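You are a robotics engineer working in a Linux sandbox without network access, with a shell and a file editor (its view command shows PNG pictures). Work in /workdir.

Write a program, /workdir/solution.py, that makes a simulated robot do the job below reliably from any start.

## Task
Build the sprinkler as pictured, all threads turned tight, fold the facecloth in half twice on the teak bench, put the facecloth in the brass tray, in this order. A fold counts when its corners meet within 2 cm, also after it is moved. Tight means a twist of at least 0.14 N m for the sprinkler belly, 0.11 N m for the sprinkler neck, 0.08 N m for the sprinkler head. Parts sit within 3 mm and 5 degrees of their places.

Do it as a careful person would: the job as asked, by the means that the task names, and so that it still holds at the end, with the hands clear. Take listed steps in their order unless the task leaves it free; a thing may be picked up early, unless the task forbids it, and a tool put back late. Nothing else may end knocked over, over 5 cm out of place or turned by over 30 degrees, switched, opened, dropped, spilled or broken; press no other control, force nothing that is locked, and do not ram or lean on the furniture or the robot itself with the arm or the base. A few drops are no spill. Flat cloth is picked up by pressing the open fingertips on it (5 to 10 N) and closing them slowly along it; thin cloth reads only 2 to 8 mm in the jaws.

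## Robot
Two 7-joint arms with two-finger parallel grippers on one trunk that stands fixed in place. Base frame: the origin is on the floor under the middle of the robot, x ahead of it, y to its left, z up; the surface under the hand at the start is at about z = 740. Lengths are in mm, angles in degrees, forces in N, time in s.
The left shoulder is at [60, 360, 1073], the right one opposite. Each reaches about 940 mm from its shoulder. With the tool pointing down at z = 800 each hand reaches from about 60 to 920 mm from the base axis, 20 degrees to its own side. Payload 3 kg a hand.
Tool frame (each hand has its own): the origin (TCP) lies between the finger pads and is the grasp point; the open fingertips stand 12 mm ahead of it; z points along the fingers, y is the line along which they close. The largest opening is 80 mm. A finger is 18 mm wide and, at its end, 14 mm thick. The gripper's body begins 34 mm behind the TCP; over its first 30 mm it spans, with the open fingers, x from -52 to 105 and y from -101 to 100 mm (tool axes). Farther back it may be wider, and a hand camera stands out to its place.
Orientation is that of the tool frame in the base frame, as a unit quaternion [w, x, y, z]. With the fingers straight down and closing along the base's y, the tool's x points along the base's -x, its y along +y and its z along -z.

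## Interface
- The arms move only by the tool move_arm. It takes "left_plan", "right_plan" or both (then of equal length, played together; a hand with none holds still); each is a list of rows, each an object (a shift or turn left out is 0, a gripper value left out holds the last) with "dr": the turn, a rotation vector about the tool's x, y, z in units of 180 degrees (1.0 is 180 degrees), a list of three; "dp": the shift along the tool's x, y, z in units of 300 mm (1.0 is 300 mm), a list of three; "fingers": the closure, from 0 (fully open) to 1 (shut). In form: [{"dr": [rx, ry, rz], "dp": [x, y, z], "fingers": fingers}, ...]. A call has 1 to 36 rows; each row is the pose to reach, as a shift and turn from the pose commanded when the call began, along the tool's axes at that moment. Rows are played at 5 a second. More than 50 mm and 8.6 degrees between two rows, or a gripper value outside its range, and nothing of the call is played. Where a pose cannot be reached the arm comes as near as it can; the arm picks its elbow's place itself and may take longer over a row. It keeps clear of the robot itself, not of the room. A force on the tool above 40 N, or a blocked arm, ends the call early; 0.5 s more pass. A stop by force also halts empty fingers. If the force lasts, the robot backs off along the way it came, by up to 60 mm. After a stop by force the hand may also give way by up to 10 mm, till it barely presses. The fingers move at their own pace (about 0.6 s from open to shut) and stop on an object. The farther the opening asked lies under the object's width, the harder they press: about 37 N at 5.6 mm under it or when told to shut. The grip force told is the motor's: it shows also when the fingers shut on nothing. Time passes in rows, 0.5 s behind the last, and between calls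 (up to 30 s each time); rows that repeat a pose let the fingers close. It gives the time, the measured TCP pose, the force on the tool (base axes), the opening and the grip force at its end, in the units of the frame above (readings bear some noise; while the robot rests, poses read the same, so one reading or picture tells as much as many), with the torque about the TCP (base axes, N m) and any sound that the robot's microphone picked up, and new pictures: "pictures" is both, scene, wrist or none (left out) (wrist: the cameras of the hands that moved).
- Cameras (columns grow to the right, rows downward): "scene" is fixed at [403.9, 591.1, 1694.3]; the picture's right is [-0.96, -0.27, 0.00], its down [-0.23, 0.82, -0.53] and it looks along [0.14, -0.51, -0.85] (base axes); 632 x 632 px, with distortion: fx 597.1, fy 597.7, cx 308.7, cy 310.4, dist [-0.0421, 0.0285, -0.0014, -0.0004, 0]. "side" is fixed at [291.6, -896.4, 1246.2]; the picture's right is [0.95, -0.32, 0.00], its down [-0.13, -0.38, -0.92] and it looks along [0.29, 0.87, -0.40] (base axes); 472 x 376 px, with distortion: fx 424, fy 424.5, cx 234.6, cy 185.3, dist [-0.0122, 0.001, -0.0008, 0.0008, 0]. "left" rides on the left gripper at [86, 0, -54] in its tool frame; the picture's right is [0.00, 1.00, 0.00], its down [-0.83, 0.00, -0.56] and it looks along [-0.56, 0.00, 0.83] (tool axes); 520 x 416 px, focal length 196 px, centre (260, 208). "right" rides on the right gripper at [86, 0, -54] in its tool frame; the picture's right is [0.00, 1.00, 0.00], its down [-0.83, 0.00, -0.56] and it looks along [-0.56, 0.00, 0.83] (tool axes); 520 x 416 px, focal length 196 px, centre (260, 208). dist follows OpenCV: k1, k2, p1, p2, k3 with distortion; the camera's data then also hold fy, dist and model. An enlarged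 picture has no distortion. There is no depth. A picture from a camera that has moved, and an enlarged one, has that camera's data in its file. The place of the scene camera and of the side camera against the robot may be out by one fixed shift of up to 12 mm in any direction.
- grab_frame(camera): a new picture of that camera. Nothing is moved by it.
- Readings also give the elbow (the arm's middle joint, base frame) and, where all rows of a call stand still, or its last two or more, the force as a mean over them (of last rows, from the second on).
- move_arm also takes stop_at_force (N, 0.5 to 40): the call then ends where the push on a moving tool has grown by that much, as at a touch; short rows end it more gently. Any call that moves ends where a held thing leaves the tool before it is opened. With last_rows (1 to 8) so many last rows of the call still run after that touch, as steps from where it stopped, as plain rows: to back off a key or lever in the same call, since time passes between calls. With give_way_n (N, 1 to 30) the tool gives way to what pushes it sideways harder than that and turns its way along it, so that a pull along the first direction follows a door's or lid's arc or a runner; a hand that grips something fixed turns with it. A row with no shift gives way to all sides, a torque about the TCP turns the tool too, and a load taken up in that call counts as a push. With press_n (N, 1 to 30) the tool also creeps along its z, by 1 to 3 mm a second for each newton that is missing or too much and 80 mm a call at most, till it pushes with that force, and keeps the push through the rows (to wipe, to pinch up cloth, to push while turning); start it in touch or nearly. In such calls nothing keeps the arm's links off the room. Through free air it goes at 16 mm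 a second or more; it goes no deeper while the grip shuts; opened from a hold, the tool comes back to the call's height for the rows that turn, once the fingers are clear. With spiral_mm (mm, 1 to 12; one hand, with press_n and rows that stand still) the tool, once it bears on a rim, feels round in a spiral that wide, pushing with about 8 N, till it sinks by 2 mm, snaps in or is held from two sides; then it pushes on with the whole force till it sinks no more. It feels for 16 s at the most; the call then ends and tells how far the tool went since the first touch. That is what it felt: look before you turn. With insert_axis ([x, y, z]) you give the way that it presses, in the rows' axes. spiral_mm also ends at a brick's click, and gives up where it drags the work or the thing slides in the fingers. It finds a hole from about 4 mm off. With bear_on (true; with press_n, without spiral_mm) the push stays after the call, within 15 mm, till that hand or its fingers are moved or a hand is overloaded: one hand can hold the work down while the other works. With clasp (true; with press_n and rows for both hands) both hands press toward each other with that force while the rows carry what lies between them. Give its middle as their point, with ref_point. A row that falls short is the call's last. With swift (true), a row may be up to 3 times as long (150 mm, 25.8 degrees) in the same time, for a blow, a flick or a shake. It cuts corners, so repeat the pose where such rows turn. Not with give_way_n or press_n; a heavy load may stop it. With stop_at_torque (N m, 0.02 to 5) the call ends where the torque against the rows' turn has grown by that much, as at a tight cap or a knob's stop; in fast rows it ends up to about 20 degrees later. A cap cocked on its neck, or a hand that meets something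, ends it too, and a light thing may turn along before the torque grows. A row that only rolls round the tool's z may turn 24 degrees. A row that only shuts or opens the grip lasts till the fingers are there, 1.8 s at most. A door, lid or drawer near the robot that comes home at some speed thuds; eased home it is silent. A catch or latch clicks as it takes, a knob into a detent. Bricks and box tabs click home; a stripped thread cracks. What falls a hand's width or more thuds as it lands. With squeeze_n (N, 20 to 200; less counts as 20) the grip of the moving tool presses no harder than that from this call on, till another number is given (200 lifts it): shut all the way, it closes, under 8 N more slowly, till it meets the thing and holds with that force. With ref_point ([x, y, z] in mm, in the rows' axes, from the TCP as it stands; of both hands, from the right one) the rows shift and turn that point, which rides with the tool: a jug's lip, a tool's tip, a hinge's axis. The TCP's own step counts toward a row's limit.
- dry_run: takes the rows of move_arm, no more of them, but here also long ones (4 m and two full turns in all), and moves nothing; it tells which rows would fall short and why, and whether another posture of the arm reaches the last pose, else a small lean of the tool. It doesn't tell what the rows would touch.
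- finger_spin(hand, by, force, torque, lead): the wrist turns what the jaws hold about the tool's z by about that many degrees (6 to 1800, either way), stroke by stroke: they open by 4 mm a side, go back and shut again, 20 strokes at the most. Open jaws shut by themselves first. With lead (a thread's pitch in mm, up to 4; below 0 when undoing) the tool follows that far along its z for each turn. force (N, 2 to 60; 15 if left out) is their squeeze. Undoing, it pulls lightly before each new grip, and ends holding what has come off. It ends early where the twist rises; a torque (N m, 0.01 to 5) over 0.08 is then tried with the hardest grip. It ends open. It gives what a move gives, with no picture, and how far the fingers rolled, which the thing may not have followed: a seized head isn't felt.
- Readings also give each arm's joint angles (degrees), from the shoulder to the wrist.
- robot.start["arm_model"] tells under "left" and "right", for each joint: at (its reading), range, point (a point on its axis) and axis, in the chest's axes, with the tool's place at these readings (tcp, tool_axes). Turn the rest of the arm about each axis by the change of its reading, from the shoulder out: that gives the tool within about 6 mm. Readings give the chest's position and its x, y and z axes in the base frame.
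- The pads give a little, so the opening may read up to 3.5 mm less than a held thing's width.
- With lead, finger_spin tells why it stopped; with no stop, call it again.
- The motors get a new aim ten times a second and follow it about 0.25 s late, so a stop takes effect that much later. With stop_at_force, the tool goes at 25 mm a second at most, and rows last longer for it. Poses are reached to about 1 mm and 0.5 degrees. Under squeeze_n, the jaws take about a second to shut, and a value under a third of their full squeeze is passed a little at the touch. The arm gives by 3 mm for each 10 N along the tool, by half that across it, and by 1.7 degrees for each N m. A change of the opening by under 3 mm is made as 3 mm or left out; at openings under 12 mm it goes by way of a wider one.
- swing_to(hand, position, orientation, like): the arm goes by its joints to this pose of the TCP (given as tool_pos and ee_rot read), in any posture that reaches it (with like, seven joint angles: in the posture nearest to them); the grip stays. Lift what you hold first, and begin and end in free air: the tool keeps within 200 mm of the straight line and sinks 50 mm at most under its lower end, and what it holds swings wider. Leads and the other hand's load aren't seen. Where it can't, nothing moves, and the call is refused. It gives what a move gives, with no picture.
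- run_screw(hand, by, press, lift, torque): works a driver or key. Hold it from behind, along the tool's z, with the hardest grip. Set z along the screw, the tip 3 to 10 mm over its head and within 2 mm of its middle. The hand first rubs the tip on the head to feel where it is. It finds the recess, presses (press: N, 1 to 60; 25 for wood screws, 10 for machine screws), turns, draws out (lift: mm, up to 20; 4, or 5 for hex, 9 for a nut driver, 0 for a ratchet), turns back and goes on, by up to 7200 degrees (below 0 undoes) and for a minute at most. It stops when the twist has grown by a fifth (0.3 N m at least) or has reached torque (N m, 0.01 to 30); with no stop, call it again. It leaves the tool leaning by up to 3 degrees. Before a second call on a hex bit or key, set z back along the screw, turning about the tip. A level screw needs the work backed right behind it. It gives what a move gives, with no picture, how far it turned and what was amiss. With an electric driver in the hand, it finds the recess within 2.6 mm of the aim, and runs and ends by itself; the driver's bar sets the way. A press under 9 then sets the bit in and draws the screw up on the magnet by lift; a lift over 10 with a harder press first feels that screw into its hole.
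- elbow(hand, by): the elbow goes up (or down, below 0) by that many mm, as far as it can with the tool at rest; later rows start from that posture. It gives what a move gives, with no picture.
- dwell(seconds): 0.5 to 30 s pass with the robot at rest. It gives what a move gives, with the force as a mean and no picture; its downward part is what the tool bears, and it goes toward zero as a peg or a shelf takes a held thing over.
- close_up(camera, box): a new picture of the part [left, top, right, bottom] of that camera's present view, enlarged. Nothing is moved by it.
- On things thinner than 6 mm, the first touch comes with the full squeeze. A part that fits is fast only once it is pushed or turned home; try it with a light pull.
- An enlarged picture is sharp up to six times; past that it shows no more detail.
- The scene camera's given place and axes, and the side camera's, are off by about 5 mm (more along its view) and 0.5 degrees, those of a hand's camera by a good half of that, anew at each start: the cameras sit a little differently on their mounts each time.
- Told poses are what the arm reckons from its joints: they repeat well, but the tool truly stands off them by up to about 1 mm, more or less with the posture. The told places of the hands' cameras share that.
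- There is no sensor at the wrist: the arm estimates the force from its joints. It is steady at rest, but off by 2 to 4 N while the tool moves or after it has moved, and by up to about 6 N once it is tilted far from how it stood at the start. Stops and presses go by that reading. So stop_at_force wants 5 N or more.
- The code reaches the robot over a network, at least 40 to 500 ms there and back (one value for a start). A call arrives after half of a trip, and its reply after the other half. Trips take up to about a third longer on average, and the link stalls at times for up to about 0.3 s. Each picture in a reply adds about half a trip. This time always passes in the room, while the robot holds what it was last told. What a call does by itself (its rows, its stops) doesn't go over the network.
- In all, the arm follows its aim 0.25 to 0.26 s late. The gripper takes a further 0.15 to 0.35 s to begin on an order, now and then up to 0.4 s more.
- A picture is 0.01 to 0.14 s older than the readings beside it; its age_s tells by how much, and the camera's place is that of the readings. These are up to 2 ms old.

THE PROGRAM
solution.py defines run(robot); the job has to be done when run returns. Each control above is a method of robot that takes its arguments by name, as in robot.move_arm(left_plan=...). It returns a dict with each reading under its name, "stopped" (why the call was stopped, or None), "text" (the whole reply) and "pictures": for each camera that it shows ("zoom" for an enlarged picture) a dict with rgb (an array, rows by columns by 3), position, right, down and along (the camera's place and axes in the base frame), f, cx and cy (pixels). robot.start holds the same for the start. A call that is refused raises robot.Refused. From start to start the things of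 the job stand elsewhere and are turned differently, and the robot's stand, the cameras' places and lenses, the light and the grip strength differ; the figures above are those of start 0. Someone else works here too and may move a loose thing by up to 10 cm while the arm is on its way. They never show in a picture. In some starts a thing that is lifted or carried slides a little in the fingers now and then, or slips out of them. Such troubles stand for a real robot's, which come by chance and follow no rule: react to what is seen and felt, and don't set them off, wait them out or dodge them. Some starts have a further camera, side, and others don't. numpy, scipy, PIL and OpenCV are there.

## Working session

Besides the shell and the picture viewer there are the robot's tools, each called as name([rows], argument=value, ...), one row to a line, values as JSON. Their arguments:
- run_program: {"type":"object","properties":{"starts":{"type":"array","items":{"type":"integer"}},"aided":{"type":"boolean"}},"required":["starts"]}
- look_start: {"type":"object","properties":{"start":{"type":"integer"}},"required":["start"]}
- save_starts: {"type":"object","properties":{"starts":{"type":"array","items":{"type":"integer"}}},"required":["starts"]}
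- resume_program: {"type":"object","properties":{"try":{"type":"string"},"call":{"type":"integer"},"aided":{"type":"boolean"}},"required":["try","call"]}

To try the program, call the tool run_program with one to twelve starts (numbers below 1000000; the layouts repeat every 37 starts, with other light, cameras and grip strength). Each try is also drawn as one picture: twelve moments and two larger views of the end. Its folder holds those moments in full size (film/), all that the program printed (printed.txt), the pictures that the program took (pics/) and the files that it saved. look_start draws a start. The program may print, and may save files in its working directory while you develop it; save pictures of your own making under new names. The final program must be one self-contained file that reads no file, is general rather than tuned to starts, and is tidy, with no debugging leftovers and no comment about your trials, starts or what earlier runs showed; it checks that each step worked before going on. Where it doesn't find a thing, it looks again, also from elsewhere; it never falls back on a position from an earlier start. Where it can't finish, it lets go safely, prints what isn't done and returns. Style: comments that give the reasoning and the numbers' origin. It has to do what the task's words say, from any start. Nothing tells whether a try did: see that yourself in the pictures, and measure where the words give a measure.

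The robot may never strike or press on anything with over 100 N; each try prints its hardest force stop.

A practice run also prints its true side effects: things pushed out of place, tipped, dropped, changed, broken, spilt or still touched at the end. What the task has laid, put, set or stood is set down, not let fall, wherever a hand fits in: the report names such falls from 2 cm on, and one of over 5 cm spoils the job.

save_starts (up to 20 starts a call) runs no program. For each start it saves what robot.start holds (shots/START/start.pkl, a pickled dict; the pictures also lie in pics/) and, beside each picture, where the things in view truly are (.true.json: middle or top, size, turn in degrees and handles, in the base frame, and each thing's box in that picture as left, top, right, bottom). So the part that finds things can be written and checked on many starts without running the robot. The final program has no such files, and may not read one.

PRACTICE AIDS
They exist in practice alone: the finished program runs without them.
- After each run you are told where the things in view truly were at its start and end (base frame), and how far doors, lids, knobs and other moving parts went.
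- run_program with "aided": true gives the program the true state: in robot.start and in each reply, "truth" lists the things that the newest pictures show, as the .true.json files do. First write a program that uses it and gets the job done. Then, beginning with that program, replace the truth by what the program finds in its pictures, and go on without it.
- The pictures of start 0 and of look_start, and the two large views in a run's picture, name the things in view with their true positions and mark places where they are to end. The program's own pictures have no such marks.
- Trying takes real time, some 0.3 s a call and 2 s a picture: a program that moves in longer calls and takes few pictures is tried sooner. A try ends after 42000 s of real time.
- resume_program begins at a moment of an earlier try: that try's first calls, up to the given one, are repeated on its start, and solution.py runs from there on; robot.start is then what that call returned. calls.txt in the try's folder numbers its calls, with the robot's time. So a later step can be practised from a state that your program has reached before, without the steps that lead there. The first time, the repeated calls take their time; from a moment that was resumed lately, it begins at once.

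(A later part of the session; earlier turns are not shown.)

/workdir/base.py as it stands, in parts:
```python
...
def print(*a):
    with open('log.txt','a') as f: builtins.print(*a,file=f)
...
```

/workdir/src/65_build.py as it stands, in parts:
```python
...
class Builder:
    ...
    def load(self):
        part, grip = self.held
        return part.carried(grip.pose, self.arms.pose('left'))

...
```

run_program(starts=[165,167,174,178,183,184,148,151,158,168,170,175], aided=true)

```text
start 165: the program ran to its end; ended at 2086 s after 953 calls; force stops 0; side effects: none; picture: runs/066_start165/film.png
truly, at the start (base frame, mm): sprinkler foot middle [434.0, 276.0, 769.0], turned -169.0 degrees; sieve thimble middle [298.0, 382.0, 762.0], turned 33.0 degrees; petal collar middle [345.0, 207.0, 755.0], turned -79.0 degrees; sprinkler belly middle [559.0, 297.0, 776.0], turned 7.0 degrees; sprinkler neck middle [386.0, 351.0, 761.0], turned -120.0 degrees; sprinkler head middle [318.0, 286.0, 763.0], turned 87.0 degrees; facecloth middle [543.0, -314.0, 761.0], its own corners [[511.0, -200.0, 767.0], [610.0, -222.0, 743.0], [596.0, -263.0, 750.0], [429.0, -343.0, 747.0]], 27% lying open; teak bench top [633.0, 178.0, 740.0], turned -90.0 degrees; towel tray top [463.0, 32.0, 744.0], turned -87.0 degrees; sprinkler board middle [438.0, 307.0, 745.0], turned -90.0 degrees; brass tray middle [463.0, 32.0, 749.0], turned -87.0 degrees; sprinkler leaflet middle [786.0, 250.0, 873.0], turned -90.0 degrees
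truly, at the end (base frame, mm): sprinkler foot middle [450.0, 269.0, 769.0], turned 100.0 degrees; sieve thimble middle [450.0, 269.0, 850.0], turned -24.0 degrees; petal collar middle [450.0, 269.0, 910.0], turned 143.0 degrees; sprinkler belly middle [450.0, 269.0, 816.0], turned 171.0 degrees; sprinkler neck middle [450.0, 269.0, 896.0], turned -8.0 degrees; sprinkler head middle [450.0, 269.0, 955.0], turned 74.0 degrees; facecloth middle [462.0, 29.0, 757.0], its own corners [[364.0, 85.0, 764.0], [367.0, 80.0, 779.0], [368.0, 83.0, 747.0], [371.0, 82.0, 753.0]], 26% lying open; teak bench top [633.0, 178.0, 740.0], turned -90.0 degrees; towel tray top [463.0, 32.0, 744.0], turned -87.0 degrees; brass tray middle [463.0, 32.0, 749.0], turned -87.0 degrees; sprinkler leaflet middle [786.0, 250.0, 873.0], turned -90.0 degrees; sprinkler board middle [438.0, 306.0, 745.0], turned -90.0 degrees
Sprinkler: the collar is not properly in the hand.
Facecloth: a part of it had turned over.
Facecloth: stopped in row 3 (right hand): the held thing left the tool; the commanded pose is now the measured one.
Facecloth: its halves fell the wrong way round.
Done.

start 167: the program ran to its end; ended at 1368 s after 742 calls; force stops 1, the hardest at 97 N; side effects: none; picture: runs/066_start167/film.png
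truly, at the start (base frame, mm): sprinkler foot middle [611.0, 182.0, 769.0], turned 84.0 degrees; sieve thimble middle [461.0, 193.0, 762.0], turned -104.0 degrees; petal collar middle [652.0, 355.0, 755.0], turned 98.0 degrees; sprinkler belly middle [599.0, 298.0, 776.0], turned 98.0 degrees; sprinkler neck middle [504.0, 309.0, 761.0], turned -73.0 degrees; sprinkler head middle [374.0, 240.0, 753.0], turned -64.0 degrees; facecloth middle [620.0, -386.0, 761.0], its own corners [[599.0, -289.0, 771.0], [687.0, -291.0, 743.0], [655.0, -347.0, 754.0], [504.0, -419.0, 747.0]], 26% lying open; teak bench top [733.0, 128.0, 740.0], turned -90.0 degrees; towel tray top [561.0, 16.0, 744.0], turned -92.0 degrees; sprinkler board middle [538.0, 257.0, 745.0], turned -90.0 degrees; sprinkler leaflet middle [862.0, 92.0, 873.0], turned -102.0 degrees; brass tray middle [561.0, 16.0, 749.0], turned -92.0 degrees
truly, at the end (base frame, mm): sprinkler foot middle [624.0, 176.0, 769.0], turned 22.0 degrees; sieve thimble middle [624.0, 176.0, 850.0], turned -48.0 degrees; petal collar middle [624.0, 176.0, 910.0], turned -105.0 degrees; sprinkler belly middle [624.0, 176.0, 816.0], turned -156.0 degrees; sprinkler neck middle [624.0, 176.0, 896.0], turned 20.0 degrees; sprinkler head middle [624.0, 176.0, 955.0], turned 127.0 degrees; facecloth middle [557.0, 11.0, 756.0], its own corners [[454.0, 73.0, 757.0], [462.0, 74.0, 765.0], [465.0, 74.0, 747.0], [461.0, 76.0, 752.0]], 26% lying open; teak bench top [733.0, 128.0, 740.0], turned -90.0 degrees; towel tray top [561.0, 16.0, 744.0], turned -92.0 degrees; brass tray middle [561.0, 16.0, 749.0], turned -92.0 degrees; sprinkler board middle [538.0, 257.0, 745.0], turned -90.0 degrees; sprinkler leaflet middle [862.0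, 92.0, 873.0], turned -102.0 degrees
Sprinkler: stopped in row 10 (left hand): the held thing left the tool; the commanded pose is now the measured one.
Sprinkler: stopped in row 5 (left hand): the held thing left the tool; the commanded pose is now the measured one.
Sprinkler: stopped in row 5 (left hand): the held thing left the tool; the commanded pose is now the measured one.
Done.

start 174: the program ran to its end; ended at 3370 s after 1552 calls; force stops 0; side effects: none; picture: runs/066_start174/film.png
truly, at the start (base frame, mm): sprinkler foot middle [468.0, 315.0, 769.0], turned -66.0 degrees; sieve thimble middle [350.0, 293.0, 762.0], turned -140.0 degrees; petal collar middle [287.0, 273.0, 754.0], turned -174.0 degrees; sprinkler belly middle [523.0, 421.0, 776.0], turned 29.0 degrees; sprinkler neck middle [407.0, 420.0, 761.0], turned 130.0 degrees; sprinkler head middle [350.0, 369.0, 763.0], turned 36.0 degrees; facecloth middle [538.0, -324.0, 760.0], its own corners [[498.0, -231.0, 775.0], [592.0, -218.0, 743.0], [579.0, -277.0, 765.0], [425.0, -359.0, 745.0]], 31% lying open; teak bench top [633.0, 228.0, 740.0], turned -90.0 degrees; towel tray top [455.0, 68.0, 744.0], turned -78.0 degrees; sprinkler board middle [426.0, 376.0, 745.0], turned -82.0 degrees; sprinkler leaflet middle [778.0, 191.0, 873.0], turned -83.0 degrees; brass tray middle [455.0, 68.0, 749.0], turned -78.0 degrees
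truly, at the end (base frame, mm): sprinkler foot middle [467.0, 313.0, 769.0], turned 136.0 degrees; sieve thimble middle [467.0, 314.0, 850.0], turned 121.0 degrees; petal collar middle [467.0, 313.0, 910.0], turned -143.0 degrees; sprinkler belly middle [467.0, 313.0, 816.0], turned 171.0 degrees; sprinkler neck middle [467.0, 313.0, 896.0], turned -86.0 degrees; sprinkler head middle [467.0, 313.0, 955.0], turned 76.0 degrees; facecloth middle [449.0, 59.0, 757.0], its own corners [[345.0, 108.0, 747.0], [339.0, 103.0, 751.0], [347.0, 97.0, 759.0], [347.0, 106.0, 766.0]], 26% lying open; teak bench top [633.0, 228.0, 740.0], turned -90.0 degrees; towel tray top [455.0, 68.0, 744.0], turned -78.0 degrees; brass tray middle [455.0, 68.0, 749.0], turned -78.0 degrees; sprinkler leaflet middle [778.0, 191.0, 873.0], turned -83.0 degrees; sprinkler board middle [427.0, 376.0, 745.0], turned -82.0 degrees
Facecloth: its corners lay 19 mm apart.
Facecloth: its halves fell the wrong way round.
Facecloth: its corners lay 19 mm apart.
Facecloth: no third corner was seen.
Facecloth: its corners lay 28 mm apart.
Facecloth: a part of it had turned over.
Facecloth: no third corner was seen.
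Facecloth: its halves fell the wrong way round.
Facecloth: it did not hang by a corner.
Facecloth: its halves fell the wrong way round.
Done.

start 178: the program ran to its end; ended at 1192 s after 634 calls; force stops 0; side effects: none; picture: runs/066_start178/film.png
truly, at the start (base frame, mm): sprinkler foot middle [400.0, 410.0, 769.0], turned 3.0 degrees; sieve thimble middle [332.0, 453.0, 762.0], turned -118.0 degrees; petal collar middle [306.0, 263.0, 755.0], turned 119.0 degrees; sprinkler belly middle [495.0, 416.0, 776.0], turned 156.0 degrees; sprinkler neck middle [551.0, 316.0, 761.0], turned 30.0 degrees; sprinkler head middle [373.0, 271.0, 763.0], turned 175.0 degrees; facecloth middle [547.0, -281.0, 760.0], its own corners [[530.0, -173.0, 770.0], [621.0, -198.0, 743.0], [599.0, -241.0, 749.0], [430.0, -288.0, 749.0]], 27% lying open; teak bench top [633.0, 228.0, 740.0], turned -90.0 degrees; towel tray top [469.0, 102.0, 744.0], turned -90.0 degrees; sprinkler board middle [434.0, 363.0, 745.0], turned -89.0 degrees; sprinkler leaflet middle [736.0, 204.0, 873.0], turned -94.0 degrees; brass tray middle [469.0, 102.0, 749.0], turned -90.0 degrees
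truly, at the end (base frame, mm): sprinkler foot middle [409.0, 413.0, 769.0], turned -75.0 degrees; sieve thimble middle [409.0, 413.0, 850.0], turned 81.0 degrees; petal collar middle [410.0, 414.0, 910.0], turned -48.0 degrees; sprinkler belly middle [409.0, 413.0, 816.0], turned 64.0 degrees; sprinkler neck middle [409.0, 413.0, 896.0], turned -9.0 degrees; sprinkler head middle [409.0, 413.0, 955.0], turned 116.0 degrees; facecloth middle [468.0, 96.0, 758.0], its own corners [[373.0, 150.0, 767.0], [366.0, 147.0, 757.0], [365.0, 149.0, 751.0], [371.0, 147.0, 747.0]], 26% lying open; teak bench top [633.0, 228.0, 740.0], turned -90.0 degrees; towel tray top [469.0, 102.0, 744.0], turned -90.0 degrees; brass tray middle [469.0, 102.0, 749.0], turned -90.0 degrees; sprinkler leaflet middle [736.0, 204.0, 873.0], turned -94.0 degrees; sprinkler board middle [434.0, 362.0, 745.0], turned -89.0 degrees
Done.

start 183: the program ran to its end; ended at 1452 s after 702 calls; force stops 0; side effects: none; picture: runs/066_start183/film.png
truly, at the start (base frame, mm): sprinkler foot middle [517.0, 328.0, 769.0], turned 78.0 degrees; sieve thimble middle [375.0, 404.0, 749.0], turned -92.0 degrees; petal collar middle [401.0, 474.0, 751.0], turned 124.0 degrees; sprinkler belly middle [641.0, 440.0, 776.0], turned 64.0 degrees; sprinkler neck middle [656.0, 350.0, 761.0], turned 32.0 degrees; sprinkler head middle [542.0, 511.0, 753.0], turned -156.0 degrees; facecloth middle [706.0, -310.0, 762.0], its own corners [[689.0, -210.0, 770.0], [774.0, -217.0, 743.0], [768.0, -267.0, 745.0], [584.0, -333.0, 749.0]], 27% lying open; teak bench top [733.0, 228.0, 740.0], turned -90.0 degrees; towel tray top [529.0, 85.0, 744.0], turned -83.0 degrees; sprinkler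 board middle [538.0, 357.0, 745.0], turned -90.0 degrees; brass tray middle [529.0, 85.0, 749.0], turned -83.0 degrees; sprinkler leaflet middle [846.0, 202.0, 873.0], turned -85.0 degrees
truly, at the end (base frame, mm): sprinkler foot middle [518.0, 326.0, 769.0], turned -93.0 degrees; sieve thimble middle [518.0, 326.0, 850.0], turned 139.0 degrees; petal collar middle [518.0, 326.0, 910.0], turned -172.0 degrees; sprinkler belly middle [518.0, 326.0, 816.0], turned 130.0 degrees; sprinkler neck middle [518.0, 326.0, 896.0], turned -80.0 degrees; sprinkler head middle [518.0, 326.0, 955.0], turned -66.0 degrees; facecloth middle [526.0, 82.0, 757.0], its own corners [[425.0, 128.0, 767.0], [421.0, 130.0, 757.0], [419.0, 127.0, 752.0], [425.0, 134.0, 747.0]], 26% lying open; teak bench top [733.0, 228.0, 740.0], turned -90.0 degrees; towel tray top [529.0, 85.0, 744.0], turned -83.0 degrees; brass tray middle [529.0, 85.0, 749.0], turned -83.0 degrees; sprinkler board middle [538.0, 357.0, 745.0], turned -90.0 degrees; sprinkler leaflet middle [846.0, 202.0, 873.0], turned -85.0 degrees
Done.

start 184: the program ran to its end; ended at 1253 s after 674 calls; force stops 0; side effects: none; picture: runs/066_start184/film.png
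truly, at the start (base frame, mm): sprinkler foot middle [558.0, 245.0, 769.0], turned -90.0 degrees; sieve thimble middle [652.0, 425.0, 752.0], turned -8.0 degrees; petal collar middle [424.0, 412.0, 755.0], turned -130.0 degrees; sprinkler belly middle [578.0, 371.0, 776.0], turned 43.0 degrees; sprinkler neck middle [491.0, 290.0, 761.0], turned 35.0 degrees; sprinkler head middle [567.0, 429.0, 753.0], turned 26.0 degrees; facecloth middle [706.0, -336.0, 761.0], its own corners [[680.0, -238.0, 765.0], [764.0, -239.0, 743.0], [751.0, -291.0, 757.0], [589.0, -365.0, 750.0]], 28% lying open; teak bench top [733.0, 178.0, 740.0], turned -90.0 degrees; towel tray top [546.0, 15.0, 744.0], turned -80.0 degrees; sprinkler board middle [538.0, 307.0, 745.0], turned -90.0 degrees; brass tray middle [546.0, 15.0, 749.0], turned -80.0 degrees; sprinkler leaflet middle [890.0, 239.0, 873.0], turned -80.0 degrees
truly, at the end (base frame, mm): sprinkler foot middle [570.0, 241.0, 769.0], turned -93.0 degrees; sieve thimble middle [570.0, 241.0, 850.0], turned 39.0 degrees; petal collar middle [570.0, 241.0, 910.0], turned 81.0 degrees; sprinkler belly middle [570.0, 241.0, 816.0], turned -71.0 degrees; sprinkler neck middle [570.0, 241.0, 896.0], turned -22.0 degrees; sprinkler head middle [570.0, 241.0, 955.0], turned 154.0 degrees; facecloth middle [545.0, 10.0, 756.0], its own corners [[433.0, 51.0, 755.0], [439.0, 50.0, 765.0], [447.0, 58.0, 747.0], [440.0, 55.0, 751.0]], 26% lying open; teak bench top [733.0, 178.0, 740.0], turned -90.0 degrees; towel tray top [546.0, 15.0, 744.0], turned -80.0 degrees; brass tray middle [546.0, 15.0, 749.0], turned -80.0 degrees; sprinkler board middle [539.0, 306.0, 745.0], turned -90.0 degrees; sprinkler leaflet middle [890.0,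 239.0, 873.0], turned -80.0 degrees
Done.

start 148: the program ran to its end; ended at 1527 s after 756 calls; force stops 0; side effects: none; picture: runs/066_start148/film.png
truly, at the start (base frame, mm): sprinkler foot middle [561.0, 246.0, 769.0], turned -93.0 degrees; sieve thimble middle [386.0, 296.0, 752.0], turned -10.0 degrees; petal collar middle [432.0, 211.0, 755.0], turned 95.0 degrees; sprinkler belly middle [661.0, 228.0, 776.0], turned -63.0 degrees; sprinkler neck middle [553.0, 377.0, 804.0], turned -93.0 degrees; sprinkler head middle [491.0, 414.0, 763.0], turned 14.0 degrees; facecloth middle [634.0, -340.0, 760.0], its own corners [[616.0, -240.0, 772.0], [704.0, -246.0, 743.0], [710.0, -295.0, 743.0], [515.0, -354.0, 746.0]], 29% lying open; teak bench top [733.0, 178.0, 740.0], turned -90.0 degrees; towel tray top [544.0, -3.0, 744.0], turned -78.0 degrees; sprinkler board middle [544.0, 309.0, 745.0], turned -93.0 degrees; sprinkler leaflet middle [873.0, 217.0, 873.0], turned -99.0 degrees; brass tray middle [544.0, -3.0, 749.0], turned -78.0 degrees
truly, at the end (base frame, mm): sprinkler foot middle [564.0, 245.0, 769.0], turned 118.0 degrees; sieve thimble middle [564.0, 245.0, 850.0], turned -44.0 degrees; petal collar middle [565.0, 246.0, 910.0], turned -135.0 degrees; sprinkler belly middle [564.0, 245.0, 816.0], turned 173.0 degrees; sprinkler neck middle [564.0, 245.0, 896.0], turned -127.0 degrees; sprinkler head middle [564.0, 245.0, 955.0], turned 177.0 degrees; facecloth middle [544.0, -6.0, 758.0], its own corners [[431.0, 25.0, 756.0], [435.0, 27.0, 765.0], [440.0, 27.0, 747.0], [432.0, 20.0, 749.0]], 25% lying open; teak bench top [733.0, 178.0, 740.0], turned -90.0 degrees; towel tray top [544.0, -3.0, 744.0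], turned -78.0 degrees; brass tray middle [544.0, -3.0, 749.0], turned -78.0 degrees; sprinkler board middle [544.0, 309.0, 745.0], turned -93.0 degrees; sprinkler leaflet middle [873.0, 217.0, 873.0], turned -99.0 degrees
Facecloth: its edge did not come to lie straight.
Facecloth: a part of it had turned over.
Done.

start 151: the program ran to its end; ended at 1112 s after 606 calls; force stops 0; side effects: none; picture: runs/066_start151/film.png
truly, at the start (base frame, mm): sprinkler foot middle [574.0, 222.0, 769.0], turned 83.0 degrees; sieve thimble middle [436.0, 353.0, 762.0], turned -24.0 degrees; petal collar middle [395.0, 175.0, 751.0], turned -55.0 degrees; sprinkler belly middle [660.0, 302.0, 776.0], turned -102.0 degrees; sprinkler neck middle [514.0, 320.0, 761.0], turned -154.0 degrees; sprinkler head middle [405.0, 267.0, 763.0], turned -143.0 degrees; facecloth middle [720.0, -393.0, 761.0], its own corners [[650.0, -307.0, 765.0], [737.0, -280.0, 743.0], [749.0, -327.0, 748.0], [625.0, -464.0, 745.0]], 27% lying open; teak bench top [733.0, 128.0, 740.0], turned -90.0 degrees; towel tray top [544.0, -35.0, 744.0], turned -72.0 degrees; sprinkler board middle [550.0, 270.0, 745.0], turned -89.0 degrees; brass tray middle [544.0, -35.0, 749.0], turned -72.0 degrees; sprinkler leaflet middle [862.0, 198.0, 873.0], turned -86.0 degrees
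truly, at the end (base frame, mm): sprinkler foot middle [578.0, 220.0, 769.0], turned -35.0 degrees; sieve thimble middle [578.0, 220.0, 850.0], turned -61.0 degrees; petal collar middle [578.0, 220.0, 910.0], turned -52.0 degrees; sprinkler belly middle [578.0, 220.0, 816.0], turned -159.0 degrees; sprinkler neck middle [578.0, 220.0, 896.0], turned -32.0 degrees; sprinkler head middle [578.0, 220.0, 955.0], turned 102.0 degrees; facecloth middle [529.0, -44.0, 757.0], its own corners [[425.0, -14.0, 766.0], [420.0, -9.0, 758.0], [415.0, -25.0, 752.0], [418.0, -6.0, 747.0]], 27% lying open; teak bench top [733.0, 128.0, 740.0], turned -90.0 degrees; towel tray top [544.0, -35.0, 744.0], turned -72.0 degrees; brass tray middle [544.0, -35.0, 749.0], turned -72.0 degrees; sprinkler board middle [550.0, 270.0, 745.0], turned -89.0 degrees; sprinkler leaflet middle [862.0, 198.0, 873.0], turned -86.0 degrees
Done.

start 158: the program ran to its end; ended at 1898 s after 936 calls; force stops 5, the hardest at 51 N; side effects: none; picture: runs/066_start158/film.png
truly, at the start (base frame, mm): sprinkler foot middle [508.0, 195.0, 769.0], turned -90.0 degrees; sieve thimble middle [374.0, 358.0, 762.0], turned 14.0 degrees; petal collar middle [423.0, 178.0, 755.0], turned 12.0 degrees; sprinkler belly middle [605.0, 258.0, 776.0], turned 52.0 degrees; sprinkler neck middle [510.0, 294.0, 761.0], turned -36.0 degrees; sprinkler head middle [374.0, 280.0, 763.0], turned -147.0 degrees; facecloth middle [660.0, -343.0, 761.0], its own corners [[595.0, -261.0, 769.0], [679.0, -233.0, 743.0], [692.0, -277.0, 746.0], [563.0, -405.0, 745.0]], 27% lying open; teak bench top [683.0, 128.0, 740.0], turned -90.0 degrees; towel tray top [525.0, -38.0, 744.0], turned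 -89.0 degrees; sprinkler board middle [488.0, 257.0, 745.0], turned -90.0 degrees; sprinkler leaflet middle [797.0, 40.0, 873.0], turned -95.0 degrees; brass tray middle [525.0, -38.0, 749.0], turned -89.0 degrees
truly, at the end (base frame, mm): sprinkler foot middle [513.0, 191.0, 769.0], turned -113.0 degrees; sieve thimble middle [513.0, 191.0, 850.0], turned 52.0 degrees; petal collar middle [513.0, 191.0, 910.0], turned 5.0 degrees; sprinkler belly middle [513.0, 191.0, 816.0], turned -46.0 degrees; sprinkler neck middle [513.0, 191.0, 896.0], turned -32.0 degrees; sprinkler head middle [513.0, 191.0, 955.0], turned 0.0 degrees; facecloth middle [517.0, -46.0, 756.0], its own corners [[418.0, 14.0, 756.0], [429.0, 20.0, 766.0], [429.0, 21.0, 747.0], [419.0, 11.0, 750.0]], 27% lying open; teak bench top [683.0, 128.0, 740.0], turned -90.0 degrees; towel tray top [525.0, -38.0, 744.0], turned -89.0 degrees; brass tray middle [525.0, -38.0, 749.0], turned -89.0 degrees; sprinkler board middle [488.0, 257.0, 745.0], turned -90.0 degrees; sprinkler leaflet middle [797.0, 40.0, 873.0], turned -95.0 degrees
Facecloth: it hung in a tangle.
Facecloth: its halves fell the wrong way round.
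Facecloth: its corners lay 26 mm apart.
Facecloth: no third corner was seen.
Done.

start 168: the program ran to its end; ended at 2530 s after 1091 calls; force stops 0; side effects: none; picture: runs/066_start168/film.png
truly, at the start (base frame, mm): sprinkler foot middle [527.0, 263.0, 769.0], turned -62.0 degrees; sieve thimble middle [371.0, 403.0, 762.0], turned 82.0 degrees; petal collar middle [334.0, 346.0, 755.0], turned -121.0 degrees; sprinkler belly middle [571.0, 362.0, 786.0], turned -90.0 degrees; sprinkler neck middle [453.0, 315.0, 761.0], turned -87.0 degrees; sprinkler head middle [334.0, 250.0, 763.0], turned 69.0 degrees; facecloth middle [662.0, -319.0, 761.0], its own corners [[640.0, -210.0, 769.0], [728.0, -224.0, 743.0], [719.0, -263.0, 749.0], [544.0, -341.0, 747.0]], 28% lying open; teak bench top [683.0, 178.0, 740.0], turned -90.0 degrees; towel tray top [489.0, 11.0, 744.0], turned -70.0 degrees; sprinkler board middle [471.0, 307.0, 745.0], turned -90.0 degrees; brass tray middle [489.0, 11.0, 749.0], turned -70.0 degrees; sprinkler leaflet middle [830.0, 147.0, 873.0], turned -83.0 degrees
truly, at the end (base frame, mm): sprinkler foot middle [531.0, 259.0, 769.0], turned 127.0 degrees; sieve thimble middle [531.0, 259.0, 850.0], turned 52.0 degrees; petal collar middle [531.0, 260.0, 910.0], turned 146.0 degrees; sprinkler belly middle [531.0, 259.0, 816.0], turned 93.0 degrees; sprinkler neck middle [531.0, 259.0, 896.0], turned -99.0 degrees; sprinkler head middle [531.0, 259.0, 955.0], turned 122.0 degrees; facecloth middle [495.0, 12.0, 756.0], its own corners [[381.0, 30.0, 763.0], [379.0, 35.0, 757.0], [387.0, 40.0, 752.0], [388.0, 40.0, 747.0]], 26% lying open; teak bench top [683.0, 178.0, 740.0], turned -90.0 degrees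; towel tray top [489.0, 11.0, 744.0], turned -70.0 degrees; brass tray middle [489.0, 11.0, 749.0], turned -70.0 degrees; sprinkler board middle [471.0, 307.0, 745.0], turned -90.0 degrees; sprinkler leaflet middle [830.0, 147.0, 873.0], turned -83.0 degrees
Facecloth: a part of it had turned over.
Facecloth: it did not hang by a corner.
Facecloth: its corners lay 18 mm apart.
Facecloth: no third corner was seen.
Facecloth: its edge did not come to lie straight.
Done.

start 170: the program ran to its end; ended at 1783 s after 806 calls; force stops 0; side effects: none; picture: runs/066_start170/film.png
truly, at the start (base frame, mm): sprinkler foot middle [613.0, 191.0, 769.0], turned 102.0 degrees; sieve thimble middle [476.0, 377.0, 752.0], turned -174.0 degrees; petal collar middle [451.0, 311.0, 755.0], turned -26.0 degrees; sprinkler belly middle [634.0, 291.0, 776.0], turned 128.0 degrees; sprinkler neck middle [552.0, 290.0, 761.0], turned 44.0 degrees; sprinkler head middle [483.0, 157.0, 763.0], turned 32.0 degrees; facecloth middle [652.0, -429.0, 761.0], its own corners [[619.0, -316.0, 768.0], [718.0, -334.0, 743.0], [704.0, -375.0, 751.0], [538.0, -450.0, 749.0]], 26% lying open; teak bench top [783.0, 128.0, 740.0], turned -90.0 degrees; towel tray top [586.0, -40.0, 744.0], turned -98.0 degrees; sprinkler board middle [574.0, 258.0, 745.0], turned -88.0 degrees; sprinkler leaflet middle [941.0, 172.0, 873.0], turned -77.0 degrees; brass tray middle [586.0, -40.0, 749.0], turned -98.0 degrees
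truly, at the end (base frame, mm): sprinkler foot middle [615.0, 185.0, 769.0], turned -65.0 degrees; sieve thimble middle [615.0, 185.0, 850.0], turned 122.0 degrees; petal collar middle [616.0, 184.0, 910.0], turned 104.0 degrees; sprinkler belly middle [615.0, 185.0, 816.0], turned 120.0 degrees; sprinkler neck middle [615.0, 185.0, 896.0], turned -96.0 degrees; sprinkler head middle [615.0, 185.0, 955.0], turned 172.0 degrees; facecloth middle [580.0, -44.0, 756.0], its own corners [[490.0, 27.0, 758.0], [491.0, 27.0, 765.0], [497.0, 33.0, 747.0], [493.0, 28.0, 752.0]], 26% lying open; teak bench top [783.0, 128.0, 740.0], turned -90.0 degrees; towel tray top [586.0, -40.0, 744.0], turned -98.0 degrees; brass tray middle [586.0, -40.0, 749.0], turned -98.0 degrees; sprinkler board middle [574.0, 258.0, 745.0], turned -89.0 degrees
Facecloth: the scoop missed a layer.
Facecloth: it did not hang by a corner.
Facecloth: it did not hang by a corner.
Facecloth: its halves fell the wrong way round.
Done.

start 175: the program ran to its end; ended at 1654 s after 730 calls; force stops 0; side effects: none; picture: runs/066_start175/film.png
truly, at the start (base frame, mm): sprinkler foot middle [474.0, 288.0, 769.0], turned 44.0 degrees; sieve thimble middle [413.0, 395.0, 762.0], turned -58.0 degrees; petal collar middle [382.0, 302.0, 755.0], turned 128.0 degrees; sprinkler belly middle [586.0, 361.0, 786.0], turned -88.0 degrees; sprinkler neck middle [491.0, 371.0, 804.0], turned -88.0 degrees; sprinkler head middle [347.0, 400.0, 763.0], turned -22.0 degrees; facecloth middle [591.0, -355.0, 761.0], its own corners [[549.0, -270.0, 774.0], [631.0, -246.0, 743.0], [622.0, -301.0, 766.0], [483.0, -403.0, 748.0]], 27% lying open; teak bench top [683.0, 178.0,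 740.0], turned -90.0 degrees; towel tray top [448.0, 55.0, 744.0], turned -89.0 degrees; sprinkler board middle [487.0, 303.0, 745.0], turned -88.0 degrees; sprinkler leaflet middle [821.0, 240.0, 873.0], turned -94.0 degrees; brass tray middle [448.0, 55.0, 749.0], turned -89.0 degrees
truly, at the end (base frame, mm): sprinkler foot middle [477.0, 292.0, 769.0], turned -11.0 degrees; sieve thimble middle [477.0, 292.0, 850.0], turned 73.0 degrees; petal collar middle [476.0, 292.0, 910.0], turned 36.0 degrees; sprinkler belly middle [477.0, 292.0, 816.0], turned -104.0 degrees; sprinkler neck middle [477.0, 292.0, 896.0], turned -173.0 degrees; sprinkler head middle [477.0, 292.0, 955.0], turned 95.0 degrees; facecloth middle [443.0, 51.0, 756.0], its own corners [[348.0, 108.0, 747.0], [347.0, 115.0, 752.0], [349.0, 116.0, 759.0], [349.0, 110.0, 766.0]], 26% lying open; teak bench top [683.0, 178.0, 740.0], turned -90.0 degrees; towel tray top [448.0, 55.0, 744.0], turned -89.0 degrees; brass tray middle [448.0, 55.0, 749.0], turned -89.0 degrees; sprinkler board middle [488.0, 303.0, 745.0], turned -89.0 degrees; sprinkler leaflet middle [821.0, 240.0, 873.0], turned -94.0 degrees
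Sprinkler: something was in the way.
Sprinkler: something was in the way.
Sprinkler: the head is not properly in the hand.
Facecloth: its halves fell the wrong way round.
Done.
```

```bash
cd /workdir; cat tools/stops.py; python3 tools/stops.py 066 | cut -c1-260
```

```text
import pickle,glob,sys,re,numpy as np
for run in sys.argv[1:]:
  for d in sorted(glob.glob(f'/workdir/runs/{run}_start*')):
    st,mv=pickle.load(open(d+'/moves.pkl','rb')); out=[]
    for n,name,kw,r in mv:
        m=re.search(r'row (\d+) \((\w+) hand\).*limit at (\d+)',r.get('stopped') or '')
        if m: h=m[2]; out.append('#%d %s r%s/%d %sN p%s z%.0f w%.0f'%(n,h[0],m[1],len(kw[h+'_plan']),m[3],kw.get('press_n'),r[h+'_tool_pos'][2]-740,r[h+'_grip_width']))
    print(d.split('start')[1],' | '.join(out))
148 
151 
158 #719 r r2/14 42N p8 z16 w44 | #720 r r2/13 44N p8 z16 w38 | #721 r r2/12 51N p8 z16 w32 | #901 r r6/23 40N p4.5 z21 w55 | #903 r r2/16 47N p3.0000000000000004 z20 w46
165 
167 #206 l r2/3 97N pNone z40 w13
168 
170 
174 
175 
178 
183 
184 
```

```bash
cd /workdir && cat > tools/m.py <<'EOF'
import pickle,numpy as np,sys
run,h,a,b=sys.argv[1:5]
s,M=pickle.load(open(f'/workdir/runs/{run}/moves.pkl','rb'))
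for n,name,kw,r in M:
    if int(a)<=n<=int(b):
        pl=kw.get(h+'_plan') or []
        print(n,name[:4],len(pl),[round(80*(1-x['fingers']),1) for x in pl if 'fingers' in x][:5],{k:v for k,v in kw.items() if 'plan' not in k and k not in('position','orientation','like')},np.round(r[h+'_tool_pos'],1),'w',r[h+'_grip_width'],'g',r[h+'_finger_force'],'F',np.round(r[h+'_contact_force']),(r['stopped'] or '')[:90])
EOF
python3 tools/m.py 066_start167 left 195 212; grep -v "out of reach, appr" runs/066_start167/log.txt | cut -c1-200 | awk '{n=substr($2,2)+0} n>135 && n<260'
```

```text
196 move 16 [80.0, 80.0, 80.0, 80.0, 80.0] {} [447.9 211.7 889.9] w 79.9 g 0.0 F [0. 0. 0.] 
198 move 16 [80.0, 80.0, 80.0, 80.0, 80.0] {} [452.3 173.3 888.4] w 79.9 g 0.0 F [-0. -2. -0.] 
201 move 3 [80.0, 80.0, 80.0] {} [460.9 194.6 888.1] w 79.9 g 0.1 F [ 1. -2. -0.] 
202 move 7 [] {'stop_at_force': 6} [460.9 193.5 854.6] w 79.9 g 0.0 F [-0. -2. -1.] 
204 move 3 [27.0, 27.0, 27.0] {} [461.  193.6 854.1] w 27.0 g 0.1 F [ 0. -2. -1.] 
205 move 15 [] {'stop_at_force': 6} [461.5 194.1 780.1] w 27.0 g 0.0 F [ 1. -2. -2.] 
206 move 3 [0.0, 0.0, 0.0] {} [461.6 194.5 780.2] w 12.7 g 30.8 F [-1.  0.  5.] stopped in row 2 (left hand): the force on the tool passed its limit at 97 N (the readings
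207 move 8 [] {} [461.3 194.7 899.6] w 12.7 g 30.1 F [1. 1. 0.] 
208 move 22 [] {} [615.8 180.3 903.4] w 12.7 g 29.9 F [-1. -2. -2.] 
210 move 23 [] {} [615.7 182.1 903.1] w 12.7 g 30.3 F [ 2. -1.  0.] 
 291 #142     stroke [-1.3 -1 0.7 -240.2 0.41 -0.04] 19.2 0.07
 304 #149     stroke [1.3 -1.2 -3.6 -240.3 0.07 -0.09] 19.7 0.03
 317 #160     twist {} 0.03 [0 0.14 0.03 0.04 -0.06 0.02] 849.7 35.4
 322 #166     twist {} 0.06 [0.03 0.04 0.07 0.05 0.12 0.03] 849.8 35.4
 334 #178     twist {'press_n': 15} 0.2 [0.33 0.16 0.14 0.04 0.32 0.23] 846.1 19.7
 339 #184     twist {'press_n': 15} 0.23 [0.17 0.19 0.17 0.3 0.3 0.27] 846.3 19.2
 354 #193   stack foot[616 182 801] t0 az-86 err[0.6 0.54 0.49]/0 102 [0.59 0.58 0.59]
 354 #193   inspect belly[616 181 817] t0 az-42 err[0.56 0.39 0.55]/0 0.58 [-0.04 -0.15 0.06]
 365 #199   study thimble[461 194 763] t0 az90 err[0.06 1.1 0.51]/0 0.46
 370 #203   check thimble [0.06 0.22 0] 0.41
 377 #206    ! [stopped in row 2 (left hand): the force on the tool passed its limit at 97 N (the readings are from after the stop); the commanded pose is now the measured one]
 377 #206   took thimble 12.7 13 [0.54 0.42 0.69 0.14 0.03 0.41]
 390 #211   stack foot[616 182 801] t0 az-59 err[0.63 0.63 0.24]/0 102 [0.56 0.57]
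 390 #212   in hand [-0.16 0.13 -1.2] 0.26 0.53
 396 #215   inserted thimble [0 0] [0.35 0.34 0.09 0.22 0.18 0.14] [1.1 -1.1 -1.3]
 414 #227   stack foot[616 181 806] t0 az-79 err[-0.35 0.39 0.26]/0 112 [0.57 0.56 0.58]
 414 #227   inspect thimble[616 181 850] t1 az-64 err[-0.24 1.1 0.43]/0 0.55 [0.11 -0.28 0.17]
 425 #233   study neck[504 310 762] t96 az-73 err[0.06 1.3 0.92]/96 0.61
 425 #234   move [[[498.5 328.4 771 -72.9 48 0] 24.8 38.8] [526.1 518.2 777 -72.4 -40.3 0]]
 434 #237   check neck [0.19 -0.34 -0.11] 0.57
 443 #240   took neck 20.8 24.8 [0.59 -0.38 1.2 -0.25 0.32 -0.31]
 445 #241    ! [stopped in row 5 (left hand): the held thing left the tool; the commanded pose is now the measured one]
 445 #241 PRINT Sprinkler: stopped in row 5 (left hand): the held thing left the tool; the commanded pose is now the measured one.
```

```bash
cd /workdir && python3 tools/stops.py 064 060 056 054 050 026 | grep ' l ' | cut -c1-300
```

```text
48 #163 l r1/1 48N p15 z107 w19 | #164 l r1/1 48N p15 z107 w19 | #940 r r10/23 40N p10 z21 w41
23 #72 l r2/3 69N pNone z43 w72
```

```bash
cd /workdir && sed -n 1,110p src/30_shapes.py; python3 - <<'EOF'
import pickle
s,M=pickle.load(open('/workdir/runs/066_start167/moves.pkl','rb'))
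for n,name,kw,r in M:
    if n==206: print(r['text'])
EOF
```

```text
# ---------------------------------------------------------------- the sprinkler's parts
class Shape:
    """A turned part, by its half section: (height, radius) from the bottom round to the top."""

    def __init__(self, name, section, rests):
        self.name, self.rests = name, rests
        self.section = np.array(section, float)
        self.height, self.radius = self.section.max(0)
        self.section[:, 0] -= self.height / 2
        self.reach = norm(self.section).max()
        self.solid = np.zeros((int(self.radius * 4) + 3, int(self.height * 4) + 5), np.uint8)
        cv2.fillPoly(self.solid, [self.cells(self.section).round().astype(np.int32)], 1)
        self.solid = cv2.erode(self.solid, np.ones((3, 3), np.uint8))
        self.prepare_edges(spacing=self.reach / 20)
        levels = np.linspace(1.5, self.height - 1.5, int(self.height / self.reach * 4) + 1)
        widths = [np.flatnonzero(self.solid[:, int(4 * z + 2)]).max() / 4 for z in levels]
        self.lining = np.c_[levels - self.height / 2, np.array(widths) - 1]

    def cells(self, section):
        return (section + [self.height / 2 + 0.5, 0]) * 4

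    def prepare_edges(self, spacing):
        """Points on the flanks, which show as the outline, and on the rims between them."""
        sides = np.diff(self.section, axis=0)
        normals = unit(sides[:, ::-1] * [-1, 1])
        flanks, rims = [], []
        for start, side, normal in zip(self.section, sides, normals):
            if normal[1] > 0.1:
                count = int(norm(side) / spacing) + 1
                flanks += [[*(start + side * (k + 0.5) / count), *normal] for k in range(count)]
        for corner, before, after in zip(self.section[1:], normals, normals[1:]):
            if before[0] * after[1] < before[1] * after[0]:  # an outer corner
                angles = np.linspace(0, 2 * np.pi, int(2 * np.pi * corner[1] / spacing), False)
                rims += [[*corner, angle, *before, *after] for angle in angles]
        self.flanks, self.rims = np.array(flanks), np.array(rims)

    def edges(self, across, up):
        """Points and directions of the edges that an eye at (across, 0, up) of the part sees."""
        z, r, normal_z, normal_r = self.flanks.T
        cosine = (r - normal_z * (up - z) / normal_r) / max(across, 1e-6)
        z, r, normal_z, normal_r = np.tile(self.flanks[np.abs(cosine) < 1], (2, 1)).T
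        angle = np.outer([-1, 1], np.arccos(cosine[np.abs(cosine) < 1])).ravel()
        points = [np.c_[r * np.cos(angle), r * np.sin(angle), z]]
        ways = [np.c_[-normal_z * np.cos(angle), -normal_z * np.sin(angle), normal_r]]

        z, r, angle = self.rims[:, :3].T
        sight = np.c_[up - z, across * np.cos(angle) - r]
        before, after = self.rims[:, 3:5], self.rims[:, 5:]
        seen = ((sight * before).sum(1) > 0).astype(int) + ((sight * after).sum(1) > 0)
        # Between two faces in view, only a corner sharper than 45 degrees shows as an edge.
        edge = (seen == 1) | ((seen == 2) & ((before * after).sum(1) < 0.7))
        points.append(np.c_[r * np.cos(angle), r * np.sin(angle), z][edge])
        ways.append(np.c_[-np.sin(angle), np.cos(angle), 0 * z][edge])

        points, ways = np.vstack(points), np.vstack(ways)
        toward = unit([across, 0, up] - points)[:, None]
        probes = points[:, None] + toward * np.geomspace(0.8, 2 * self.reach, 24)[:, None]
        section = np.stack([probes[..., 2], np.hypot(probes[..., 0], probes[..., 1])], -1)
        clear = ~sample(self.solid, self.cells(section)).any(1)
        return points[clear], ways[clear]

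    def centre_height(self, axis):
        """How far the middle is above a level surface that the part rests on."""
        return (self.section @ [-axis[2], np.hypot(axis[0], axis[1])]).max()


class Part:
    """A shape at its middle, with the unit vector from its bottom to its top."""

    def __init__(self, shape, centre, axis=UP):
        self.shape, self.centre, self.axis = shape, np.array(centre, float), unit(np.array(axis))

    @property
    def tilt(self):
        return np.degrees(np.arccos(np.clip(self.axis[2], -1, 1)))

    def at(self, height):
        """The point on the axis at this height over the part's own bottom."""
        return self.centre + self.axis * (height - self.shape.height / 2)

    def frame(self, toward):
        across = unit(np.cross(self.axis, toward + [1e-4, 2e-4, 3e-4]))
        return np.array([np.cross(across, self.axis), across, self.axis])

    def rings(self, section=None, count=24):
        z, r = (self.shape.section if section is None else section).T[..., None]
        angle = np.linspace(0, 2 * np.pi, count, False)
        local = np.stack(np.broadcast_arrays(r * np.cos(angle), r * np.sin(angle), z), -1)
        return self.centre + local @ self.frame(UP)

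    def surface(self):
        section = self.shape.section
        return self.rings(np.vstack([np.linspace(a, b, int(norm(b - a) / 5) + 1, False)
                                     for a, b in zip(section, section[1:])])).reshape(-1, 3)

    def envelope(self, margin):
        """Points all round the part, a margin away from it."""
        rings = self.rings(count=8).reshape(-1, 1, 3)
        return (rings + margin * np.vstack([np.eye(3), -np.eye(3)])).reshape(-1, 3)

    def carried(self, start, end):
        """The part after the hand that holds it has gone from one pose to another."""
        turn = axes_of(end) @ axes_of(start).T
        return Part(self.shape, end[:3] + turn @ (self.centre - start[:3]), turn @ self.axis)

    def skin(self):
        """Points spread just under the outer surface."""
        return self.rings(self.shape.lining, 8).reshape(-1, 3)
time_s: 377.3
left_tool_pos: [461.6, 194.5, 780.2]
left_ee_rot: [-0.002, -0.49, 0.872, 0.003]
left_contact_force: [-0.6, 0.1, 4.7]
left_mean force: [0.8, -2.24, 0.39]
left_ft_torque: [0.19, 0.35, -0.03]
left_grip_width: 12.7
left_finger_force: 30.8
left_joint angles: [-10.4, 22.5, 26.1, 145.9, -35.5, 17.1, 107.1]
left_elbow: [253.0, 358.0, 1337.0]
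right_tool_pos: [450.2, -449.8, 1060.0]
right_ee_rot: [0.0, -0.001, 1.0, 0.0]
right_contact_force: [1.5, -0.7, -1.1]
right_mean force: [0.96, -0.19, -1.05]
right_ft_torque: [0.18, 0.28, -0.09]
right_grip_width: 79.9
right_finger_force: 0.0
right_joint angles: [-2.9, -25.4, -9.5, 146.1, -4.8, 59.2, -9.1]
right_elbow: [-3.1, -371.1, 1393.0]
left joints allow a turn about the tool's z of: [340.0, -80.0]
chest position: [0.0, 0.1, 1073.1]
chest axes: [[1.0, 0.0, 0.0], [0.0, 1.0, 0.0], [0.0, 0.0, 1.0]]
stops so far: 1, the hardest at 97 N
stopped in row 2 (left hand): the force on the tool passed its limit at 97 N (the readings are from after the stop); the commanded pose is now the measured one
```

```bash
cd /workdir && python3 - <<'EOF'
import pickle,glob,re,numpy as np
for d in sorted(glob.glob('runs/06[046]_start*')):
    s,M=pickle.load(open(d+'/moves.pkl','rb')); last=None; out=[]
    for n,name,kw,r in M:
        m=re.search(r'hardest press.*',r['text'])
        if m and m[0]!=last: last=m[0]; out.append((n,last))
    print(d[5:],out[-2:])
EOF
```

```text
060_start12 []
060_start18 []
060_start24 []
060_start25 []
060_start31 []
060_start34 []
060_start39 []
060_start4 []
060_start42 []
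060_start48 []
060_start60 []
060_start9 []
064_start1 []
064_start13 []
064_start14 []
064_start15 []
064_start16 []
064_start21 []
064_start26 []
064_start32 []
064_start33 []
064_start6 []
064_start7 []
064_start8 []
066_start148 []
066_start151 []
066_start158 []
066_start165 []
066_start167 []
066_start168 []
066_start170 []
066_start174 []
066_start175 []
066_start178 []
066_start183 []
066_start184 []
```

```bash
cd /workdir && sed -n 110,190p src/30_shapes.py; grep -rh "hardest press" runs/0[12]*/printed.txt runs/0[12]*/log.txt 2>/dev/null | head -3; for d in runs/06[046]_start*; do grep -h "took thimble" $d/log.txt; done | grep " 13 \[" | awk '{print $5,$9}' | tr '\n' ';'
```

```text
        return self.rings(self.shape.lining, 8).reshape(-1, 3)

    def edges(self, eye):
        frame = self.frame(eye - self.centre)
        across, _, up = frame @ (eye - self.centre)
        points, ways = self.shape.edges(across, up)
        return self.centre + points @ frame, ways @ frame

    def paint(self, canvas, project):
        rings = project(self.rings())
        for pair in zip(rings, rings[1:]):
            hull = cv2.convexHull((np.vstack(pair) * 16).astype(np.int32))
            cv2.fillConvexPoly(canvas, hull, 1, shift=4)
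        return canvas


# Sections measured from pictures. "rests" are the tilts at which a part can come to lie,
# on the flat or against the board's edge.
FOOT = Shape('foot', [
    (0, 0), (0, 35), (3.8, 35.7), (9.2, 22.1), (16.8, 10.8), (22.1, 10.4), (27.5, 14.2), (30.2, 15),
    (30.2, 3.9), (37, 3.9), (38, 2.9), (38, 0)], rests=[0])
BELLY = Shape('belly', [
    (9, 0), (9, 4.3), (0, 5.4), (0, 17), (3.7, 16.5), (14.5, 25.2), (23.5, 29), (37.3, 28.3),
    (47.6, 22), (56.3, 10.5), (62, 10), (72, 9.5), (72, 7.2), (55, 7.2), (55, 0)],
    rests=[0, 70, 99, 125])
THIMBLE = Shape('thimble', [
    (0, 0), (0, 5.4), (0.8, 6.5), (14, 6.5), (14, 9.9), (16, 9.9), (16, 7), (24, 6.6), (24, 0)],
    rests=[0, 76, 110, 180])
NECK = Shape('neck', [
    (22, 0), (22, 10.3), (0, 11.5), (0, 15.8), (12, 15.7), (22.2, 11.4), (58.1, 5.8), (60.4, 10.3),
    (63, 10.3), (63, 6), (100, 6), (100, 4.2), (108, 4.1), (108, 0)], rests=[0, 94])
COLLAR = Shape('collar', [
    (3, 7), (0, 7), (0, 14.6), (10, 14.3), (10, 12.5), (3, 11), (3, 7)],
    rests=[0, 33, 90, 147, 180])
HEAD = Shape('head', [
    (9, 0), (9, 4.3), (0, 4.7), (0, 9.5), (6.9, 9.3), (13, 13.3), (21.3, 12.4), (26, 8), (26, 0)],
    rests=[0, 75, 94, 134, 180])

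# The leaflet's steps. A seat is the height of the part's bottom over the foot's. The top grip is
# the TCP's height over the part's bottom, with the part upright in the pads' grooves, and the
# width there; side grips are the heights at which the pads may touch. A thread's twist is the
# task's figure plus 0.03 N m for the error of the reading. The head's passes through all three
# threads, so it is raised to the belly's figure plus twice that error.
Thread = namedtuple('Thread', 'pitch turns twist')


class Step(namedtuple('Step', 'shape seat top_grip side_grips thread')):
    @property
    def run(self):
        """How far over its seat the part stands before it is turned in."""
        return self.thread.pitch * self.thread.turns if self.thread else 0.0


STEPS = [
    Step(BELLY, 30, (70, 19), [31], Thread(1.5, 2.8, 0.17)),
    Step(THIMBLE, 88, (29, 13), [15], None),
    Step(NECK, 92, (78, 12), [80, 36], Thread(2.0, 3.0, 0.14)),
    Step(COLLAR, 155, (14, 29), [5, 7.5], None),
    Step(HEAD, 192, (16, 26), [13, 18], Thread(1.0, 2.4, 0.20)),
]


def stacked(steps):
    """The shape of the foot with these steps built on it."""
    canvas = np.zeros((400, 2300), np.uint8)  # ten cells to the mm
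    for shape, seat in [(FOOT, 0)] + [(step.shape, step.seat) for step in steps]:
        cells = (shape.section + [seat + shape.height / 2, 0]) * 10
        cv2.fillPoly(canvas, [cells.round().astype(np.int32)], 1)
    canvas = ndimage.binary_closing(np.pad(canvas, 20), iterations=12)[20:, 20:]  # the threads' play
    contours, _ = cv2.findContours(np.uint8(canvas), cv2.RETR_EXTERNAL, cv2.CHAIN_APPROX_NONE)
    outline = max(contours, key=len)[:, 0]  # from the corner at (0, 0), outward first
    top = np.flatnonzero(outline[:, 1] == 0)[1]
    return Shape('foot', cv2.approxPolyDP(outline[:top + 1], 2, False)[:, 0] / 10, rests=[0])


STACKS = [stacked(STEPS[:count]) for count in range(len(STEPS) + 1)]


def stack_at(point, count):
    """The foot with so many parts on it, standing on the board."""
    return Part(STACKS[count], at_height(point, BOARD_TOP + STACKS[count].height / 2))
 341 #209    ! [the left forearm leant on something, up to 54 N hardest press of base, trunk or arm so far: 53 N stopped in row 11 (left hand): the arm was blocked (forearm on something outside); the commanded pose is now the measured one]
 342 #210    ! [hardest press of base, trunk or arm so far: 53 N]
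 343 #211    ! [hardest press of base, trunk or arm so far: 53 N]
13 0.52;12.8 0.53;13.2 -0.52;12.9 0.17;13 0.38;12.6 -0.62;12.7 -0.45;12.8 0.2;13.2 -0.06;12.7 -0.42;13.1 0.29;12 1;12.9 0.08;12.9 -0.23;12.9 0.5;13.2 -0.64;13 -0.04;12.9 -0.54;12.8 -0.27;13 0.32;12.9 -0.37;12.9 0.05;12 -0.08;12.7 0.08;12.8 -0.09;13 -0.4;12.7 -0.37;12.8 0.47;12.7 0.69;12.7 0.49;12.5 0.04;12.7 0.8;12.9 -0.75;13.3 -0.27;12.9 -0.32;13.3 -0.07;
```

```bash
cd /workdir && python3 tools/p.py 3 520 416 066_start167:199,203,212
```

```text
(no output)
```

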